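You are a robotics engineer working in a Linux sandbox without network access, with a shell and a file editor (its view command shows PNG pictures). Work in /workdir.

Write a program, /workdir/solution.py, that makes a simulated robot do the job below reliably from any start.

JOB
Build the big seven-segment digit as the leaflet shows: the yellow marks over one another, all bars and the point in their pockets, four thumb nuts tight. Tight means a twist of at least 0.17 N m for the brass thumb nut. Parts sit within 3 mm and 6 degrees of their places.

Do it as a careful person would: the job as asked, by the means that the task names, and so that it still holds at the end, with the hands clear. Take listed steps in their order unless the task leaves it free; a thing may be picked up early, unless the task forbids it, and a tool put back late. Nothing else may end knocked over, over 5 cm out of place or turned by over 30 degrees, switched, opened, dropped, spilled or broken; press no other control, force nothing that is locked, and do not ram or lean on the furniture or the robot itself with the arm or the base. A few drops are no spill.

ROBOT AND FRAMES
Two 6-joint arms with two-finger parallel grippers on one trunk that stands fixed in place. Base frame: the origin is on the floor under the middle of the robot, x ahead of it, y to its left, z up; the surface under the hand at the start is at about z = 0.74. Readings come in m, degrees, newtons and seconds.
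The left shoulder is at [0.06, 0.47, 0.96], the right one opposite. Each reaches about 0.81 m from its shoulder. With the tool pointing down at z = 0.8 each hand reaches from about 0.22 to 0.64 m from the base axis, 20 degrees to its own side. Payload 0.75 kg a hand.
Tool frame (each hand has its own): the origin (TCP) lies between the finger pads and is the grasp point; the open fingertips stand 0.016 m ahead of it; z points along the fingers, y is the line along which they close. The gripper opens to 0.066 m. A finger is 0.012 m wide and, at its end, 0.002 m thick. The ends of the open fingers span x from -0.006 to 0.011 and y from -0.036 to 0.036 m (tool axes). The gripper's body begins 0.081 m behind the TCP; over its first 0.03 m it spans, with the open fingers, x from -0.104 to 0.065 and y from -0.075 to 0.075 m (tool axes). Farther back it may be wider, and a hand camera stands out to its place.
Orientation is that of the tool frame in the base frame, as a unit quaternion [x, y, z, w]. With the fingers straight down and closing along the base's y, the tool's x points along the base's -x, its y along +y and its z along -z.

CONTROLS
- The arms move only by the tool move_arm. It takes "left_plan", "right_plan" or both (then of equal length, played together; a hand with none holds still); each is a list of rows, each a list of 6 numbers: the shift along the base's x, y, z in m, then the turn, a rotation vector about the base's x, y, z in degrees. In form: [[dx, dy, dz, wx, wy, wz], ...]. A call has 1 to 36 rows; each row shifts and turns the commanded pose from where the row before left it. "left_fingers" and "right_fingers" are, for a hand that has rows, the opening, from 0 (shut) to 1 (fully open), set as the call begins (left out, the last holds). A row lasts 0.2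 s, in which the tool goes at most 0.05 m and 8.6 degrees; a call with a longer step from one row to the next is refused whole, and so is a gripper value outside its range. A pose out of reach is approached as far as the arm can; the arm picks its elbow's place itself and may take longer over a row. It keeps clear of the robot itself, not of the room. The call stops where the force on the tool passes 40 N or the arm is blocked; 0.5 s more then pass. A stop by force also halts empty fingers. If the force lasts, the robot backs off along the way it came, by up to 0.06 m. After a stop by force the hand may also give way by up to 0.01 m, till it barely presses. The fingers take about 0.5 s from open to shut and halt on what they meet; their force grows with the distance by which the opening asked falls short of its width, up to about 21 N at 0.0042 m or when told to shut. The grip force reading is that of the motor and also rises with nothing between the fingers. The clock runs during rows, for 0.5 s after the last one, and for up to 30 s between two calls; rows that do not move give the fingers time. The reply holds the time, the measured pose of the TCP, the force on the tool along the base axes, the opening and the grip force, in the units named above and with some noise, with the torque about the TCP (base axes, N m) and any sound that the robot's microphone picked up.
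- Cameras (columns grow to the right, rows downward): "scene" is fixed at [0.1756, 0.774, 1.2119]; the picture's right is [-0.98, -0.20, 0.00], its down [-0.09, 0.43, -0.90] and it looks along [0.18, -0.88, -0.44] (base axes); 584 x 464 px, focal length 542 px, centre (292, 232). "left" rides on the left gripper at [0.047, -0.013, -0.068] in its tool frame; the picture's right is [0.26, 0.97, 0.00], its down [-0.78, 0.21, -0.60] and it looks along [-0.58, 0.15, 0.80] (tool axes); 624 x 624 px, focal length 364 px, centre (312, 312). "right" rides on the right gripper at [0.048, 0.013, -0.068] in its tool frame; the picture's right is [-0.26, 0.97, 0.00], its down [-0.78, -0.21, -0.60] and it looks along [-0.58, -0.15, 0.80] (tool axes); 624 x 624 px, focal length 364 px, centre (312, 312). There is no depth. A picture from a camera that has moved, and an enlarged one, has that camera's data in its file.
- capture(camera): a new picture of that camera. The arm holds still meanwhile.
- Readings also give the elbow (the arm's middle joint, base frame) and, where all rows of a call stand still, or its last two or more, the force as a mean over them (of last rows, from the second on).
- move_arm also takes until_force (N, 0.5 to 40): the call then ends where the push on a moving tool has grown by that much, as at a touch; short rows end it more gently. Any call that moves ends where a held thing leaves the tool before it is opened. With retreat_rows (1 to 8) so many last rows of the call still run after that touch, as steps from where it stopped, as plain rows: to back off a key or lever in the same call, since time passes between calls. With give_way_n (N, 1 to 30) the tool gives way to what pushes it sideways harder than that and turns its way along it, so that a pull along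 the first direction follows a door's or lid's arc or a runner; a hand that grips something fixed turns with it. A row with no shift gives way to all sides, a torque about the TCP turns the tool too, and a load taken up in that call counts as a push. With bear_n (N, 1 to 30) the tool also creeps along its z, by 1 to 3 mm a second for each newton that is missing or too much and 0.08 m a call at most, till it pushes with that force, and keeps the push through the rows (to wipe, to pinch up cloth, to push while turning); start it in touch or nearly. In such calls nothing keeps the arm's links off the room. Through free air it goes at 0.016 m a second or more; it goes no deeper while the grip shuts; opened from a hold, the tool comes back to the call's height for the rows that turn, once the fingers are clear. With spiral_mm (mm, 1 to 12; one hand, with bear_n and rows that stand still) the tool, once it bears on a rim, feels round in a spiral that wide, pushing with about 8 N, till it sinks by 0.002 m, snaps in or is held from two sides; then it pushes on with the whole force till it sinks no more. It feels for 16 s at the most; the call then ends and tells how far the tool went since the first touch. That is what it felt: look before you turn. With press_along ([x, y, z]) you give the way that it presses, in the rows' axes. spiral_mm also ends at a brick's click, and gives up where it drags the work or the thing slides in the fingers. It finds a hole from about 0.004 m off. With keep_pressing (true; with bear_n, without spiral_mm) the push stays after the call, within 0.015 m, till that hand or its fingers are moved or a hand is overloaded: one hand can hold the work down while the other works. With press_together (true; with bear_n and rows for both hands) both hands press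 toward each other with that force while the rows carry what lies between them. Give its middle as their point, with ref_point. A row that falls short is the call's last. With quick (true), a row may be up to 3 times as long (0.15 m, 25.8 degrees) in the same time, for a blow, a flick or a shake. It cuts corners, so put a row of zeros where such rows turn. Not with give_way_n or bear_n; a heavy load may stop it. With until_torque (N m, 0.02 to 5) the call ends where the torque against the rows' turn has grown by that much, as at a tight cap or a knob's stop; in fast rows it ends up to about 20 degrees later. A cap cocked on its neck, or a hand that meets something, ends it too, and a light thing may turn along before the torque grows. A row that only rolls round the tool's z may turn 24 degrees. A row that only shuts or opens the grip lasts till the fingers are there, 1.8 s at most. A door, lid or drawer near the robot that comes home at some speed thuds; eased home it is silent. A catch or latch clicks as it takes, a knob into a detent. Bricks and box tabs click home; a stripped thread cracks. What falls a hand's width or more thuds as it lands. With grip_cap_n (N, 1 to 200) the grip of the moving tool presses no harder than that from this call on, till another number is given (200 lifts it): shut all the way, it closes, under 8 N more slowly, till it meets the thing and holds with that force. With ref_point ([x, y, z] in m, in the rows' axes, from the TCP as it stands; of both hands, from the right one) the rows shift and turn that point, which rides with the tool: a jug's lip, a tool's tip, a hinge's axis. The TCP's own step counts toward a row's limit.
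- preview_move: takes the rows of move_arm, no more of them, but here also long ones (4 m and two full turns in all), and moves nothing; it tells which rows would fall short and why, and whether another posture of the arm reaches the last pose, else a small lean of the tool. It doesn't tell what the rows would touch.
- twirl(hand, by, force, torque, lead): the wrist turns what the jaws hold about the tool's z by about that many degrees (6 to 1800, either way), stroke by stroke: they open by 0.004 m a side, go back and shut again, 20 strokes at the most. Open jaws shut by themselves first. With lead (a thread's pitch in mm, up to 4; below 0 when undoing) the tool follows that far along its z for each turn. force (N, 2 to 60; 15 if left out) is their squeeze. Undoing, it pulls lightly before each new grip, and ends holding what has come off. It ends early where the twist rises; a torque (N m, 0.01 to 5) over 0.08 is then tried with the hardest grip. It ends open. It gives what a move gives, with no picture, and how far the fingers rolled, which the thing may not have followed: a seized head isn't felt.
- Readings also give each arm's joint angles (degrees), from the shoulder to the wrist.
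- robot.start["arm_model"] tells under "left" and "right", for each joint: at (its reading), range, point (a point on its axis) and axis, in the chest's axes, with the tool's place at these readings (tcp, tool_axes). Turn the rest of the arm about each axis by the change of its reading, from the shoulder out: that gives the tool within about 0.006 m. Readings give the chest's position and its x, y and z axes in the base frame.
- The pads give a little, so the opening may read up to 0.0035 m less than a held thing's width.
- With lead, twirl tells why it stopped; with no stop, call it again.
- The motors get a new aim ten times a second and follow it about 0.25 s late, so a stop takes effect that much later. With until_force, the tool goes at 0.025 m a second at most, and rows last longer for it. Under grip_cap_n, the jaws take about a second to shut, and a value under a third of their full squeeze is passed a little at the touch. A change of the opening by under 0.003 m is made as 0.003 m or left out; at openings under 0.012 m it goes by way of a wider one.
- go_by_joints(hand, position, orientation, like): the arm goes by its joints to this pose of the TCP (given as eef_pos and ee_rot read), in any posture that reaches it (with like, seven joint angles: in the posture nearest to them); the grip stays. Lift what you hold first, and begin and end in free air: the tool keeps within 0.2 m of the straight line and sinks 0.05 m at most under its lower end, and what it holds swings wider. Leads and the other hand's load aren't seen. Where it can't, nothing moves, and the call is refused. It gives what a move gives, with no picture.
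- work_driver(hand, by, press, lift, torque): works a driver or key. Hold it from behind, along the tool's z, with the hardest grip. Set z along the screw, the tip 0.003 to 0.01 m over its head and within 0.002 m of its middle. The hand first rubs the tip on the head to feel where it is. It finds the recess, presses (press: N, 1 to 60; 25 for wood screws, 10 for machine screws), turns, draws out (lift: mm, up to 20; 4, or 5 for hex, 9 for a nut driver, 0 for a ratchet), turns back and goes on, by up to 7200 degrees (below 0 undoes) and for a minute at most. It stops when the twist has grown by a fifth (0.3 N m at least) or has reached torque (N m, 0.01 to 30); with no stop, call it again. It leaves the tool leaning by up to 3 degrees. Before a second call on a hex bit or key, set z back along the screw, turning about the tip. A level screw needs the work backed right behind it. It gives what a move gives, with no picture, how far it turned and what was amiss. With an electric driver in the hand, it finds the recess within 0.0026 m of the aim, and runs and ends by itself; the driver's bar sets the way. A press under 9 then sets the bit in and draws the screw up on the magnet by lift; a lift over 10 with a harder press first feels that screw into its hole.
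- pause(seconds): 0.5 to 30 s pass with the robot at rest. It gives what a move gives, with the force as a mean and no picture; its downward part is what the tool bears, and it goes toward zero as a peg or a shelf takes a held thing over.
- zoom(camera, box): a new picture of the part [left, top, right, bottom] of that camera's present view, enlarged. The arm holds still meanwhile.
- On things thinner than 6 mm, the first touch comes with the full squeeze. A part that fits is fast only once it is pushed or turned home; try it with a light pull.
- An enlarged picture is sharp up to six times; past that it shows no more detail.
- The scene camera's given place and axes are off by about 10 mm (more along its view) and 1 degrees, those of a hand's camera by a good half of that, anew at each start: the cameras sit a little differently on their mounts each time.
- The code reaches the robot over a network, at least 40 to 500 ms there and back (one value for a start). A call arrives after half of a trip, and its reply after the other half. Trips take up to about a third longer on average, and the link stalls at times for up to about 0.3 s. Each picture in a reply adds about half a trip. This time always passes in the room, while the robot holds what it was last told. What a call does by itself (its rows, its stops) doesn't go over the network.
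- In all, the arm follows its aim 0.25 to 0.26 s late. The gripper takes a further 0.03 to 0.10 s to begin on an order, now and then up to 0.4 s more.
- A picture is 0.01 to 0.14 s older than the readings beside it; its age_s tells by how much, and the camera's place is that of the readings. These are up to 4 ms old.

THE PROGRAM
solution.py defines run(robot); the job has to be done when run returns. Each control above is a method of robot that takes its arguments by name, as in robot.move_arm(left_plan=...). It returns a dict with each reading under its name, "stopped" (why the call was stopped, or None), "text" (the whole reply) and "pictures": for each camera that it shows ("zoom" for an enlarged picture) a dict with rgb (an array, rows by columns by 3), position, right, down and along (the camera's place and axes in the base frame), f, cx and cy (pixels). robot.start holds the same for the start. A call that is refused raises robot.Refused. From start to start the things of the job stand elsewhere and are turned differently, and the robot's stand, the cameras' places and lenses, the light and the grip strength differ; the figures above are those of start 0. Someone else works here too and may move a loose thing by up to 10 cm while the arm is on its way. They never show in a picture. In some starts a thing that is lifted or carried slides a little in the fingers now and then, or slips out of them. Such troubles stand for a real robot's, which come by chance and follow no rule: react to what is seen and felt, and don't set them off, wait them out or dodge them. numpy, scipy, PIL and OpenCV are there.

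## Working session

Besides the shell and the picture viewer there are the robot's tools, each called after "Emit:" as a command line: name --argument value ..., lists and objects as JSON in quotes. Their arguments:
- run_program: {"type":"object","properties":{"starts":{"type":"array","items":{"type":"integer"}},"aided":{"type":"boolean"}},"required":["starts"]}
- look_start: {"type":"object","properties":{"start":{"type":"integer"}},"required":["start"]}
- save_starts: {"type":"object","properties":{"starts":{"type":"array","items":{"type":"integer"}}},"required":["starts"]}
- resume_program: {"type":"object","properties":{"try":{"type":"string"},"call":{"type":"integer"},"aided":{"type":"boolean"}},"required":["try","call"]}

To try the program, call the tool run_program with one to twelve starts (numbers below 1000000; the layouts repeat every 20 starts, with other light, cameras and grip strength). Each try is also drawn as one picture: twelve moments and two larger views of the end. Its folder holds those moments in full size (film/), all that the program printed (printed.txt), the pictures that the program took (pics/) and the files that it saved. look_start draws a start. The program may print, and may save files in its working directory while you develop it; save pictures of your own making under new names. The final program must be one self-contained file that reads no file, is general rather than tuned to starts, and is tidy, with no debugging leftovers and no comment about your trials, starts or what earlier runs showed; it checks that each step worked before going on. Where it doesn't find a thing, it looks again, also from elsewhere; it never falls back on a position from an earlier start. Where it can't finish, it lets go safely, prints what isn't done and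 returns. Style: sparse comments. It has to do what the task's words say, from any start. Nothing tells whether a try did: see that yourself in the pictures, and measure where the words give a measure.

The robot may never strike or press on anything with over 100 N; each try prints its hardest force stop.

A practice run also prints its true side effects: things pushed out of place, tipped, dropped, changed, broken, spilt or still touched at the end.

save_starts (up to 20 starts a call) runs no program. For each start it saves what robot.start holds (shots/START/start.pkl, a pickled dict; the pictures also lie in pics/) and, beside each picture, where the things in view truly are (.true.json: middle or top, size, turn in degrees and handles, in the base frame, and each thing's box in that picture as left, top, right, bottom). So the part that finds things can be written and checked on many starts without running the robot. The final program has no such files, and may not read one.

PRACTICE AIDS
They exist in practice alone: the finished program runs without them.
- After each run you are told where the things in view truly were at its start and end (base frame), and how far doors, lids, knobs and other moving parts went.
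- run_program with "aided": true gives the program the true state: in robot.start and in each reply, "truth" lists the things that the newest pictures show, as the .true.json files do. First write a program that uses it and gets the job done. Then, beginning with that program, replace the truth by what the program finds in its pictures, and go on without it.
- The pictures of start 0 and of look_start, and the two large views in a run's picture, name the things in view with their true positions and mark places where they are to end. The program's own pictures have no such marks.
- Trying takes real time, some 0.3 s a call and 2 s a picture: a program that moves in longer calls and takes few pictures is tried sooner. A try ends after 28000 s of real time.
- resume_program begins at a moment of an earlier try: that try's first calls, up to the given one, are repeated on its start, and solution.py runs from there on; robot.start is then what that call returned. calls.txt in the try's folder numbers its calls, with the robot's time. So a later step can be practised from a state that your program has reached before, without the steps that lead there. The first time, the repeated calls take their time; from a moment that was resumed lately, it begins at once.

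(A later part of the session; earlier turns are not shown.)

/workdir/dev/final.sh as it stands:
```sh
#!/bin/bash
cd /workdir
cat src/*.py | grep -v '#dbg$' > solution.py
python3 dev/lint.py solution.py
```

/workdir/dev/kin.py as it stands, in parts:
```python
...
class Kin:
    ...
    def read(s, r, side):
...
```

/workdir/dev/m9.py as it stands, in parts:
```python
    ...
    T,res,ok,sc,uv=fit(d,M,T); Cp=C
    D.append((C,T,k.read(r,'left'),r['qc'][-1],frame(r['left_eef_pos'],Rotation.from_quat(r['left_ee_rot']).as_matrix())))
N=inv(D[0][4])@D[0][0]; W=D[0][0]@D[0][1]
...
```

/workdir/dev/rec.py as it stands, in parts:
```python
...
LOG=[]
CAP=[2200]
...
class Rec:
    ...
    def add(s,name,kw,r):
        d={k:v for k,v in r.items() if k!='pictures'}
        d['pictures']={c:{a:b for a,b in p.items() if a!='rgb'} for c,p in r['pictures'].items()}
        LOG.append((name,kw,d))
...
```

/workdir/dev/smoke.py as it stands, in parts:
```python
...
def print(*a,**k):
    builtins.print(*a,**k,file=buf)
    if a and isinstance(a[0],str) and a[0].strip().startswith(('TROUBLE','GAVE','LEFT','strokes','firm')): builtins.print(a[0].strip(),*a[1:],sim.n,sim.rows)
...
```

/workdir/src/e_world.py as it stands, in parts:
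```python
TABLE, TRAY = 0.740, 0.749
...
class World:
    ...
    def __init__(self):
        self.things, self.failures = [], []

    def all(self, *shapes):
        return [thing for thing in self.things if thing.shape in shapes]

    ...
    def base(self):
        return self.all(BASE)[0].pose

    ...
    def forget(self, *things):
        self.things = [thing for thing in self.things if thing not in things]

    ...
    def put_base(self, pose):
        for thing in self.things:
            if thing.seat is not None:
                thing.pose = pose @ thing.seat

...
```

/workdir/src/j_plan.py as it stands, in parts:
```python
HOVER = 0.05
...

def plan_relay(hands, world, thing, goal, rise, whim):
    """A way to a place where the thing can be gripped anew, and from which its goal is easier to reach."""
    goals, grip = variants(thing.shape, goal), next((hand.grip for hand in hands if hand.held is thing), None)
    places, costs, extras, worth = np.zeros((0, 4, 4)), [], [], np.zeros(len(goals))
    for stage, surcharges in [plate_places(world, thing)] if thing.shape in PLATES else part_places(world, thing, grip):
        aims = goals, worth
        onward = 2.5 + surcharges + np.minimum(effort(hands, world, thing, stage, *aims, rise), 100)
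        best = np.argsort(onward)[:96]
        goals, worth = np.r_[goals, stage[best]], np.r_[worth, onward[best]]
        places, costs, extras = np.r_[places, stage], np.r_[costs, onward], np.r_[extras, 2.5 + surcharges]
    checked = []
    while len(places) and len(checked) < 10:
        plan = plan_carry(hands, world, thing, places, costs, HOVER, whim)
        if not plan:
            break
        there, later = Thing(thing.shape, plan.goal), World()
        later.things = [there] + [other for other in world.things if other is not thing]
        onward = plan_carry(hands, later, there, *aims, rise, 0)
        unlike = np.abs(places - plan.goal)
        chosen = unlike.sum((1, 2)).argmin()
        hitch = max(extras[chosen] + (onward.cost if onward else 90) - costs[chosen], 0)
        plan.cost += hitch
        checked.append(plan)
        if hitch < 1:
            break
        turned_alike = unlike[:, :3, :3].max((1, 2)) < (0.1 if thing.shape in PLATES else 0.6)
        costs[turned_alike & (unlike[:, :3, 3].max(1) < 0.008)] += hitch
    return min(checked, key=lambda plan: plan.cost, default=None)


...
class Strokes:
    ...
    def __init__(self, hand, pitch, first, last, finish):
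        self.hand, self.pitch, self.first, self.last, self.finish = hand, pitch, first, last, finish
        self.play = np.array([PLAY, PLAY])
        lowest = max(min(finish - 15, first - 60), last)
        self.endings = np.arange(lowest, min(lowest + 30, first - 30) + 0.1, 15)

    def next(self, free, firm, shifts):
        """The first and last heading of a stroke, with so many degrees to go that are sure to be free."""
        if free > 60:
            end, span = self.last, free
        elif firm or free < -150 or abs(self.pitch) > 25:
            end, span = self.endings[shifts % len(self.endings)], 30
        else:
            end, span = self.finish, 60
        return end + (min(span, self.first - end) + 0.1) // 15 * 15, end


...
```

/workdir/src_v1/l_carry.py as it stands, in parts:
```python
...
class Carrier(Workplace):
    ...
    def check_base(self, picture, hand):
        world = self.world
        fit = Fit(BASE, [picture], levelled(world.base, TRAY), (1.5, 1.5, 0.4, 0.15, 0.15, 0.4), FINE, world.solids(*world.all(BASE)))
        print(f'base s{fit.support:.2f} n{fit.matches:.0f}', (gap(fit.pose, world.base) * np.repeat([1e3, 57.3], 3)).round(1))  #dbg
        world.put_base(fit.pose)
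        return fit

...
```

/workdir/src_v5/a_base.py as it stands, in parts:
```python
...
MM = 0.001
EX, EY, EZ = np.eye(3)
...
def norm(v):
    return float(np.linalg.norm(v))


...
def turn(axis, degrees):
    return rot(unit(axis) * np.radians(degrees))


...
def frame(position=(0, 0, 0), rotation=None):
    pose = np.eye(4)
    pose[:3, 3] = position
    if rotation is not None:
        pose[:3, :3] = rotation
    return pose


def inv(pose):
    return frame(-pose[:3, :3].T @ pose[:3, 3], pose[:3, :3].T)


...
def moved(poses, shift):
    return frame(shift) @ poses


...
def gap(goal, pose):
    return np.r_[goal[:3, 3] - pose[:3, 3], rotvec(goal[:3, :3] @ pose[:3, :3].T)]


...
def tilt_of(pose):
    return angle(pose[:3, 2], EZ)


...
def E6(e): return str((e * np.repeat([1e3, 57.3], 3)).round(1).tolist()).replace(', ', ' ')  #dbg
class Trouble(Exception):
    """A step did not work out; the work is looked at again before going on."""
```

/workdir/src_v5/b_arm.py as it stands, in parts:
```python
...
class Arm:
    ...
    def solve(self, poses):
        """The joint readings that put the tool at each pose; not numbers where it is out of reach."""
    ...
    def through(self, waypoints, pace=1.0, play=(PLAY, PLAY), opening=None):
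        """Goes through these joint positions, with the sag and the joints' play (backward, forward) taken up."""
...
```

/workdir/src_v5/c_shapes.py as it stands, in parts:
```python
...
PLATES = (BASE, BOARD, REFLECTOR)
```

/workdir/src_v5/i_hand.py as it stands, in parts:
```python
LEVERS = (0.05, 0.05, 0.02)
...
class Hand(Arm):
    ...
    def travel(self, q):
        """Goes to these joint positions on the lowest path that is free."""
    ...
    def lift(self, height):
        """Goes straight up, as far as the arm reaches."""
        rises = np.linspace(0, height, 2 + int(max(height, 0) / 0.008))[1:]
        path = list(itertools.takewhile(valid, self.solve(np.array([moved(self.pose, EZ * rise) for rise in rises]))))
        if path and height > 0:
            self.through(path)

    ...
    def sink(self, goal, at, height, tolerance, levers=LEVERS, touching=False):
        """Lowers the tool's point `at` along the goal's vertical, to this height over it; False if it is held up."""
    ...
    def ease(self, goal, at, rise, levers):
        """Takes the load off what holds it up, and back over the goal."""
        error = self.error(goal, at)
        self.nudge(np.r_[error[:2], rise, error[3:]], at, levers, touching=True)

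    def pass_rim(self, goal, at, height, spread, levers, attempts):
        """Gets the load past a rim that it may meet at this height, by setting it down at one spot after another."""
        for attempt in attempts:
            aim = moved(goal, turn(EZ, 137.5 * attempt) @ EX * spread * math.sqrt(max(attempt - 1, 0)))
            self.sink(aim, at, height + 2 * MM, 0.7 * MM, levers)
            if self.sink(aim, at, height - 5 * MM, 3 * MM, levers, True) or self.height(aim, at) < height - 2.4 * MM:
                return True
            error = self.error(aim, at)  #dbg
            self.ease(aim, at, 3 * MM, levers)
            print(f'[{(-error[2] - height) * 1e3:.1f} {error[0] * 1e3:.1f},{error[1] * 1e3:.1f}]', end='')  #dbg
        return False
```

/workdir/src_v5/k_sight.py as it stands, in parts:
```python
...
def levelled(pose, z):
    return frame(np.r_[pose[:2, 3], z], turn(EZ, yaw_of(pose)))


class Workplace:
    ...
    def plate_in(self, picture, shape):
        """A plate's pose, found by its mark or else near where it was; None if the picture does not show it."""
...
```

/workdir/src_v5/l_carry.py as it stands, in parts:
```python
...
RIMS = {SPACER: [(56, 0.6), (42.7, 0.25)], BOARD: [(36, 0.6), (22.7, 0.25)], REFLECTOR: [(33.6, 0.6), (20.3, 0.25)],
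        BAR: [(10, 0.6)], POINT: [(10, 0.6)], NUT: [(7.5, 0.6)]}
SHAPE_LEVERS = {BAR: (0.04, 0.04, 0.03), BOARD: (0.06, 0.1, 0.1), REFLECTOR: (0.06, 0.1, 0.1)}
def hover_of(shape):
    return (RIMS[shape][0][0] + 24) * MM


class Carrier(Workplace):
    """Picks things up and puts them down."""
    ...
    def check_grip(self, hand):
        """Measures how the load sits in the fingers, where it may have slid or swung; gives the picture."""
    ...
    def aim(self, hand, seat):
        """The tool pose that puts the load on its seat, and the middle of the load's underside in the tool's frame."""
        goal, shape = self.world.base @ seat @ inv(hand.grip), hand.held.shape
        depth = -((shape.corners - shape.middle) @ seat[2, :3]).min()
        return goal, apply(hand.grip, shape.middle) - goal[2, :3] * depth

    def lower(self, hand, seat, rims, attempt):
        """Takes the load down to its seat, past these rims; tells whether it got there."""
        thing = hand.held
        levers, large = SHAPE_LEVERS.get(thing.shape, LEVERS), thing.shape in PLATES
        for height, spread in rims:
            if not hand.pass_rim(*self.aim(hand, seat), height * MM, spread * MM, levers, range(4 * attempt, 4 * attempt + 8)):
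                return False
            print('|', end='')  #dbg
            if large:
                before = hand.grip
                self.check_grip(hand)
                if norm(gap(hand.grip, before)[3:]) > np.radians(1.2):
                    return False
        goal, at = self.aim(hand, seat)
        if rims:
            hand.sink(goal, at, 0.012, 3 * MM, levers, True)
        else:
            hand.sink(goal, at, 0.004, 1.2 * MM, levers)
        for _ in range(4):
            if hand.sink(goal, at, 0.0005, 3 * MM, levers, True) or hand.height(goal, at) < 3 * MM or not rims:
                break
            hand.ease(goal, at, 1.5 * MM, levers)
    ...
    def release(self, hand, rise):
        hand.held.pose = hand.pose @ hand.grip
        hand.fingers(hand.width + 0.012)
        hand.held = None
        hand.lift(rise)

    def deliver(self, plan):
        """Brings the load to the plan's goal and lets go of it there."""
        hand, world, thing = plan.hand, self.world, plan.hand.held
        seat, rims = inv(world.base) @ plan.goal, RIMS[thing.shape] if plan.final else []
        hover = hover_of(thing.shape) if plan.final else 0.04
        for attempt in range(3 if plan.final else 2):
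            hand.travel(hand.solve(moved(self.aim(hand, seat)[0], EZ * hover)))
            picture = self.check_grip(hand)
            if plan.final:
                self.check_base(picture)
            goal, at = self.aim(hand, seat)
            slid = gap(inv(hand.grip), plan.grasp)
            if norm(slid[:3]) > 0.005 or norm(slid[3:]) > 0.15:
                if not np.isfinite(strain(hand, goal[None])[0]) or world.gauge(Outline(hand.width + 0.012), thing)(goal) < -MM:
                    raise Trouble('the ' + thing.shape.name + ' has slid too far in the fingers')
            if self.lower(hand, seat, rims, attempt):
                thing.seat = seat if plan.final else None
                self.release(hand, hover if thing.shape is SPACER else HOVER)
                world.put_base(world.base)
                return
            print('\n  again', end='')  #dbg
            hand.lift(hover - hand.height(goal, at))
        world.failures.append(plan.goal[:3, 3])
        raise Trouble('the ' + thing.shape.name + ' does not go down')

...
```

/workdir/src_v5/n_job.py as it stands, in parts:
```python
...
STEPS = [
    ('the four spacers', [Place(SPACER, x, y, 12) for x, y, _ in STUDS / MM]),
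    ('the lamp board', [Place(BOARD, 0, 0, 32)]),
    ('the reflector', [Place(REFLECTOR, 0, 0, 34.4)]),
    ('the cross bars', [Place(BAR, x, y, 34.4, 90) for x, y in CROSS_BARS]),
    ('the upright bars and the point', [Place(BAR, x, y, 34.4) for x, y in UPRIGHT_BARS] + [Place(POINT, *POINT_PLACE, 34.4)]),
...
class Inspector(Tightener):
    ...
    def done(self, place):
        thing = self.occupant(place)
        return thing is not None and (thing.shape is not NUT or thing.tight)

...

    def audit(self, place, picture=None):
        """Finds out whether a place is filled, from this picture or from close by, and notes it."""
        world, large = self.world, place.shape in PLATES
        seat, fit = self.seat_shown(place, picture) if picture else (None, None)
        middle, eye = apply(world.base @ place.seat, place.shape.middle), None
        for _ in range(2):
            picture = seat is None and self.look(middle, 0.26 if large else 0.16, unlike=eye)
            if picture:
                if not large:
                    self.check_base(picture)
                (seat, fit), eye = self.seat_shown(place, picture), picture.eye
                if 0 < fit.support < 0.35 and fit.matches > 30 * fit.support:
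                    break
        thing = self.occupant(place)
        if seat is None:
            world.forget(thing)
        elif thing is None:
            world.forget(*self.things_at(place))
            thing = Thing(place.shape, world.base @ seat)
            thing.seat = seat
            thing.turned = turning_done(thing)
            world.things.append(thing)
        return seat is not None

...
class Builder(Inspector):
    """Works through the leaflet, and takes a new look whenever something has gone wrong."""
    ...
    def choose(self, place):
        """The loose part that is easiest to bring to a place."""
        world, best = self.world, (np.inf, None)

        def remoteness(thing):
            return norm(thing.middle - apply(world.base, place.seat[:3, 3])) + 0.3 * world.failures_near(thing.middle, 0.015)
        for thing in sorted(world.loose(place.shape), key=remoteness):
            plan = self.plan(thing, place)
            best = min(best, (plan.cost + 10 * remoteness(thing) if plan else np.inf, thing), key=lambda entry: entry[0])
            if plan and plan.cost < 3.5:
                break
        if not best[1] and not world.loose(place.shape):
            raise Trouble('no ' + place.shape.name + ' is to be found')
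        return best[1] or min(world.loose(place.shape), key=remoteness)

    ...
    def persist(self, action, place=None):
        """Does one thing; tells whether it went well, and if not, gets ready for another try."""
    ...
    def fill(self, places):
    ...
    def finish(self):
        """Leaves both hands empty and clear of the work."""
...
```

```bash
cd /workdir && sed -n 40,90p src/e_world.py; cat src/g_plates.py | sed -n 1,45p; cat dev/smoke.py | head -80
```

```text
    def base(self):
        return self.all(BASE)[0].pose

    @property
    def topmost(self):
        """The last plate that was built in."""
        return max((plate for plate in self.all(*PLATES) if plate.seat is not None), key=lambda plate: plate.seat[2, 3])

    def forget(self, *things):
        self.things = [thing for thing in self.things if thing not in things]

    def failures_near(self, point, radius):
        return sum(norm((spot - point)[:2]) < radius for spot in self.failures)

    def put_base(self, pose):
        for thing in self.things:
            if thing.seat is not None:
                thing.pose = pose @ thing.seat

    def floor(self, points, plates=True):
        """The height of the table, tray or plate under these points."""
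        local = apply(inv(self.base), points)
        level = np.where((np.abs(local[..., :2]) < TRAY_HALF).all(-1), TRAY, TABLE)
        for plate in self.all(*PLATES) if plates else ():
            local = apply(inv(plate.pose), points)
            top = points[..., 2] - (local[..., 2] - plate.shape.top) / max(plate.pose[2, 2], 0.5)
            level = np.where((np.abs(local[..., :2]) < PLATE_HALF).all(-1), np.maximum(level, top), level)
        return level

    def solids(self, *but):
        return [solid for thing in self.things if thing not in but for solid in thing.solids]

    def cloud(self, *but):
        return np.concatenate([apply(thing.pose, thing.shape.cloud) for thing in self.things if thing not in but])

    def gauge(self, outline, *but):
        """A function that tells how much room a hand has at a pose: to things, table, leaflet and the robot's deck."""
        cloud, to_base = np.r_[apply(self.base, np.r_[TRAY_RIM, RAILS]), DECK_EDGE, self.cloud(*but)], inv(self.base)

        def room(pose):
            corners = apply(pose, outline.corners)
            x, y, z = apply(to_base, corners).T
            leaflet = np.max([0.137 + 0.37 * z - 0.93 * x, np.abs(y - 0.09) - 0.26, z - 0.28], axis=0)
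            neighbours = np.maximum(0.49 - y, z - 0.07)
            deck = np.maximum(corners[:, 0] - DECK_X, corners[:, 2] - DECK_Z) - 0.005
            free = np.min([leaflet, neighbours, deck, corners[:, 2] - self.floor(corners, False)], axis=0) - outline.margins
            near = cloud[((cloud > corners.min(0) - 0.03) & (cloud < corners.max(0) + 0.03)).all(1)]
            return min(free.min(), outline.distance(apply(inv(pose), near)) if len(near) else 0.03)
        return room


COARSE, FINE = (9, 6, 3, 1.5, 0.7, 0.4), (2.5, 1.2, 0.6, 0.3)


def blobs(picture, paint, least=12):
    """Outlines of the patches of this paint."""
    mask = (likeness(cv2.blur(picture.rgb, (3, 3)), paint) > 0.5).astype(np.uint8)
    mask = cv2.morphologyEx(mask, cv2.MORPH_OPEN, np.ones((3, 3), np.uint8))
    outlines = cv2.findContours(mask, cv2.RETR_EXTERNAL, cv2.CHAIN_APPROX_NONE)[0]
    return [outline[:, 0] for outline in outlines if cv2.contourArea(outline) >= least]


def extent(points):
    """Middle, length, width and heading of the smallest level rectangle around these points."""
    middle, (length, width), heading = cv2.minAreaRect((points[:, :2] / MM).astype(np.float32))
    if length < width:
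        length, width, heading = width, length, heading + 90
    return np.r_[np.array(middle) * MM, points[0, 2]], length, width, heading


def plates_in(picture, shapes, levels=(-0.012, 0.012, 0.036, 0.06)):
    """Fits of the plates whose yellow marks show in the picture."""
    face = np.array([(x, y, 0.0) for x in (-78, -70, 70, 85) for y in (-25, 0, 25)]) * MM
    found = {}
    for outline, level in itertools.product(blobs(picture, GOLD, 150), levels):
        middle, length, width, heading = extent(picture.on_level(outline, TRAY + level))
        if not (45 < length < 95 and 7 < width < 0.55 * length):
            continue
        for shape, side in itertools.product(shapes, (90, -90)):
            rotation = turn(EZ, heading + side)
            guess = frame(middle - rotation @ shape.mark, rotation)
            colours = picture.colours_at(apply(guess, face + EZ * shape.mark[2]))
            if len(colours) < 4 or likeness(colours, shape.paint).mean() < 0.6:
                continue
            fit = Fit(shape, [picture], guess, (20, 20, 20, 6, 6, 6), COARSE)
            if fit.support > 0.6 and fit.matches > max(90, found[shape].matches if shape in found else 0):
                found[shape] = fit
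    return found


def cross_matrix(v):
    return np.cross(np.eye(3), v)


exec(open("lib.py").read())
import random
name=sys.argv[1]; random.seed(int(sys.argv[2])); RATE=float(sys.argv[3])
L,P=loadrun(name)
class Sim:
    class Refused(Exception): pass
    def __init__(s,start):
        s.start=start; s.width={'left':.066,'right':.066}; s.n=0; s.rows=0; s.twist=0
        for p in start['pictures'].values(): p.setdefault('rgb',np.zeros((624,624,3),'u1'))
    def reply(s):
        r=dict(stopped=None,pictures={}); s.n+=1
        for h in job.hands:
            sd=h.side; q=s.q[sd]; T=h.forward(q)
            r.update({sd+'_joint angles':np.insert(np.degrees(q),2,0).round(1),sd+'_eef_pos':T[:3,3],sd+'_ee_rot':Rotation.from_matrix(T[:3,:3]).as_quat(),sd+'_gripper_width':s.width[sd],sd+'_grasp_force':15,sd+'_force':[0,0,0],sd+'_torque':[0,0,s.twist]})
        return r
    def go_by_joints(s,**k): return s.reply()
    def move_arm(s,**k):
        sd='left' if 'left_plan' in k else 'right'; h=job.hands[sd=='right']
        plan=np.array(k[sd+'_plan']); s.rows+=len(plan)
        assert np.linalg.norm(plan[:,:3],axis=1).max()<=.05 and np.linalg.norm(plan[:,3:],axis=1).max()<=8.6,plan
        c=h.solve(moved(h.aim,h.shift))+h.offset
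        assert np.isfinite(c).all()
        q=s.q[sd]; want=c+h.sag(c); d=want-q
        s.q[sd]=q+np.sign(d)*np.maximum(np.abs(d)-PLAY,0)
        if sd+'_fingers' in k:
            w=k[sd+'_fingers']*.066
            if w==0:
                tip=apply(h.pose,FINGERTIP); t=min(job.world.things,key=lambda t:norm(t.middle-tip)+(.03 if t.shape in PLATES else 0)+(t.shape is BASE))
                w=s.expect
            s.width[sd]=w
        r=s.reply()
        if h.held and random.random()<RATE: r['stopped']='the held thing left the tool'; s.width[sd]=0; r[sd+'_gripper_width']=0
        elif random.random()<RATE/3: r['stopped']='force'
        return r
    def pic(s,camera):
        h=job.hands[camera=='right']; C=h.forward(s.q[camera])@h.nominal_mount
        return dict(rgb=np.zeros((8,8,3),'u1').repeat(78,0).repeat(78,1),f=364,cx=312,cy=312,position=C[:3,3],right=C[:3,0],down=C[:3,1],along=C[:3,2])
    def capture(s,camera): s.n+=1; return dict(pictures={camera:s.pic(camera)})
    def zoom(s,camera,box): s.n+=1; return dict(pictures={'zoom':s.pic(camera)})
sim=Sim(L[0][2]); job=resumed(Builder,sim,f'/workdir/runs/{name}/step0.ck'); sim.q={h.side:h.q for h in job.hands}
TRUE=[(t.shape,t.pose.copy()) for t in job.world.things]
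class Fit:
    def __init__(s,shape,pictures,guess,*a,**k):
        s.shape,s.pose,s.support,s.matches=shape,guess.copy(),(.9 if random.random()>RATE*3 else .3),100
def observe(self,picture,groups=GROUPS):
    for shapes in groups:
        for t in self.world.loose(*shapes):
            if in_view(picture,t,.5) and not any(h.held is t for h in self.hands): self.world.forget(t); self.world.things.append(Thing(t.shape,t.pose))
        for sh in shapes:
            if len(self.world.loose(sh))<self.missing(sh):
                c=[p for s_,p in TRUE if s_ is sh and all(norm(p[:3,3]-t.pose[:3,3])>.01 for t in self.world.loose(sh))]
                if c: self.world.things.append(Thing(sh,random.choice(c)))
Workplace.observe=observe
Workplace.plate_in=lambda self,p,shape: self.world.all(shape)[0].pose if self.world.all(shape) else None
_pick=Carrier.pick
def pick(self,thing,plan,e): sim.expect=plan.width-MM; return _pick(self,thing,plan,e)
Carrier.pick=pick
_stroke=Tightener.stroke
def stroke(self,st,nut,a,b): sim.expect=.023; sim.twist=.3 if nut.turned>2100 else 0; return _stroke(self,st,nut,a,b)
Tightener.stroke=stroke
_seat=Inspector.seat_shown
def seat_shown(self,place,p):
    seat,fit=_seat(self,place,p)
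    return (seat if self.occupant(place) else None),fit
Inspector.seat_shown=seat_shown
Builder.prepare=lambda self: None
checkpoint=truthshot=lambda *a: None
import io; buf=io.StringIO()
def print(*a,**k):
    builtins.print(*a,**k,file=buf)
    if a and isinstance(a[0],str) and a[0].strip().startswith(('TROUBLE','GAVE','LEFT','strokes','firm')): builtins.print(a[0].strip(),*a[1:],sim.n,sim.rows)
try: job.build()
except Trouble as e: print('GAVE',e)
job.finish()
print('LEFT',[n for n,ps in STEPS if not all(job.done(p) for p in ps)])
open('/tmp/smoke.txt','w').write(buf.getvalue())
```

```bash
cd /workdir && cp -r src src_v6a && python3 - <<'E'
def sub(p,a,b):
    t=open(p).read(); assert t.count(a)==1,(p,a,t.count(a)); open(p,'w').write(t.replace(a,b))
sub('src/i_hand.py','''    def pass_rim(self''','''    def back_off(self, goal, at, height, levers):
        """Raises the load to this height in short steps, so that it stays in line with what guides it."""
        for _ in range(12):
            short = height - self.height(goal, at)
            if short < 2 * MM:
                break
            self.ease(goal, at, min(short, 7 * MM), levers)

    def pass_rim(self''')
sub('src/l_carry.py','''    def lower(self, hand, seat, rims, attempt):
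        """Takes the load down to its seat, past these rims; tells whether it got there."""
        thing = hand.held
        levers, large = SHAPE_LEVERS.get(thing.shape, LEVERS), thing.shape in PLATES
        for height, spread in rims:
            if not hand.pass_rim(*self.aim(hand, seat), height * MM, spread * MM, levers, range(4 * attempt, 4 * attempt + 8)):
                return False
            print('|', end='')  #dbg
            if large:
                before = hand.grip
                self.check_grip(hand)
                if norm(gap(hand.grip, before)[3:]) > np.radians(1.2):
                    return False
        goal, at''','''    def swung(self, hand):
        """Tells whether a plate has tipped in the fingers, as when one of its holes has not followed the others."""
        before = hand.grip
        self.check_grip(hand)
        return norm(gap(hand.grip, before)[3:]) > np.radians(1.2)

    def thread(self, hand, seat, height, spread, attempt):
        """Takes the load past one rim; tells whether all of it is through."""
        shape = hand.held.shape
        levers = SHAPE_LEVERS.get(shape, LEVERS)
        for first in range(4 * attempt, 4 * attempt + 3):
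            if not hand.pass_rim(*self.aim(hand, seat), height, spread, levers, range(first, first + 8)):
                return False
            print('|', end='')  #dbg
            if shape not in PLATES or not self.swung(hand):
                return True
            print('^', end='')  #dbg
            hand.back_off(*self.aim(hand, seat), height + 4 * MM, levers)
            self.check_grip(hand)
        return False

    def lower(self, hand, seat, rims, attempt):
        """Takes the load down to its seat, past these rims; tells whether it got there."""
        thing = hand.held
        levers, large = SHAPE_LEVERS.get(thing.shape, LEVERS), thing.shape in PLATES
        if not all(self.thread(hand, seat, height * MM, spread * MM, attempt) for height, spread in rims):
            return False
        goal, at''')
sub('src/l_carry.py','''                thing.seat = seat if plan.final else None
''','''                thing.seat = seat if plan.final else None
                world.set_downs = 0 if plan.final else world.set_downs + 1
''')
sub('src/l_carry.py','''            hand.lift(hover - hand.height(goal, at))
''','''            if rims and thing.shape in PLATES:
                hand.back_off(*self.aim(hand, seat), (rims[0][0] + 5) * MM, SHAPE_LEVERS[thing.shape])
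            hand.lift(hover - hand.height(goal, at))
''')
sub('src/e_world.py','self.things, self.failures = [], []','self.things, self.failures, self.set_downs = [], [], 0')
sub('src/j_plan.py','''goal, rise, whim)
    return min((plan for plan in (direct, relay)''','''goal, rise, whim)
    if relay:
        relay.cost += 3 * max(world.set_downs - 1, 0)
    return min((plan for plan in (direct, relay)''')
sub('src/n_job.py','''    def audit(self, place, picture=None):''','''    def trace_base(self, place, picture):
        """A plate that lies level at its seat's height is on the studs, and so shows where the base beneath it is."""
        pose = self.plate_in(picture, place.shape)
        if pose is not None:
            off = gap(inv(self.world.base) @ pose, place.seat)
            print('trace', E6(off), end=' ')  #dbg
            if norm(off[:2]) < 0.03 and abs(off[2]) < 2.5 * MM and tilt_of(pose) < 1.5 and abs(off[5]) < np.radians(12):
                self.world.put_base(levelled(pose @ inv(place.seat), TRAY))

    def audit(self, place, picture=None):''')
sub('src/n_job.py','''                if not large:
                    self.check_base(picture)
''','''                if large:
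                    self.trace_base(place, picture)
                else:
                    self.check_base(picture)
''')
sub('src/n_job.py','''        plan = self.plan(thing, place)
        if not plan:
            world.forget(thing)''','''        hides_base = place.shape in PLATES and norm((thing.middle - world.base[:3, 3])[:2]) < 0.07
        plan = (hides_base and self.plan(thing, place, plan_relay)) or self.plan(thing, place)
        if not plan:
            world.forget(thing)''')
E
cat > dev/x40.py <<'E'
# fault drills on the plates (debug only): stops after the reflector
import zlib
def main(robot):
    job=Builder(robot); mode=zlib.crc32(repr(robot.start['left_eef_pos']).encode())%3; done=set()
    print('MODE',mode)
    def once(key):
        if key in done: return False
        done.add(key); return True
    def shift(): job.world.put_base(job.world.base@frame(np.array([5,-6,0])*MM,turn(EZ,2)))
    _swung,_lower,_thread=Carrier.swung,Carrier.lower,Carrier.thread
    def swung(self,hand):
        r=_swung(self,hand)
        if mode==0 and hand.held.pose[2,3]<TRAY+.062 and once(('s',hand.held.shape.name)): print(' FORCED swing',end=''); return True
        return r
    def thread(self,hand,seat,height,spread,attempt):
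        r=_thread(self,hand,seat,height,spread,attempt); name=hand.held.shape.name
        if r and hand.held.shape in PLATES and height<.03 and mode==0 and once(('t',name)): print(' FORCED again',end=''); return False
        return r
    _deliver=Carrier.deliver
    def deliver(self,plan):
        thing=plan.hand.held
        if thing.shape in PLATES and plan.final and mode==2 and once(thing.shape.name):
            hand=plan.hand; seat=inv(self.world.base)@plan.goal
            hand.travel(hand.solve(moved(self.aim(hand,seat)[0],EZ*hover_of(thing.shape)))); self.check_grip(hand)
            off=seat@frame(np.array([0,4,0])*MM)
            hand.sink(*self.aim(hand,off),(RIMS[thing.shape][0][0]+.5)*MM,1.5*MM,SHAPE_LEVERS[thing.shape])
            self.release(hand,HOVER); shift(); raise Trouble('FORCED left on the studs')
        _deliver(self,plan)
        if thing.shape in PLATES and plan.final and mode==1 and once(thing.shape.name):
            self.world.forget(thing); shift(); raise Trouble('FORCED fell on its seat')
    Carrier.swung,Carrier.thread,Carrier.deliver=swung,thread,deliver
    del STEPS[3:]
    CAP[0]=1000
    try:
        while not job.persist(job.prepare): pass
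        for _,places in STEPS: job.fill(places)
    except (Trouble,Capped) as e: print('GAVE UP',repr(e))
    job.finish()
    print('\nLEFT',[n for n,ps in STEPS if not all(job.done(p) for p in ps)],len(LOG),'calls mode',mode)
E
dev/final.sh; cd dev && timeout 280 python3 smoke.py 032_start210 2 0.004 2>&1 | tail -12 | cut -c1-200; cd ..; dev/mk.sh dev/x40.py
```

```text
undefined []
unused []
unused attrs []
lines 2105 long []
prints 3 dbg []
blank runs [] []
TROUBLE the left arm stopped (the held thing left the tool) c56  243 1522
strokes right -45.0 38 8 c56 [544.2 -77.8] 0.5 639 3734
firm 5 892 5810
strokes right -37.5 90 38 c56 [544.2 -77.8] 0.5 951 6224
firm 5 1081 7696
strokes right 0.0 300 142 c56 [544.2 -77.8] 0.5 1113 7940
firm 5 1194 8796
strokes right 0.0 300 142 c56 [544.2 -77.8] 0.5 1228 9068
firm 5 1310 9908
LEFT [] 1318 9995
```

```bash
cd /workdir && python3 - <<'E'
def sub(p,a,b):
    t=open(p).read(); assert t.count(a)==1,(p,a,t.count(a)); open(p,'w').write(t.replace(a,b))
sub('src/j_plan.py','np.arange(lowest, min(lowest + 30, first - 30) + 0.1, 15)','np.linspace(lowest, min(lowest + 30, first - 30), 3)')
sub('src/j_plan.py','self.endings[shifts % len(self.endings)]','self.endings[shifts % 3]')
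E
dev/final.sh && dev/mk.sh dev/x40.py
```

```text
undefined []
unused []
unused attrs []
lines 2105 long []
prints 3 dbg []
blank runs [] []
```

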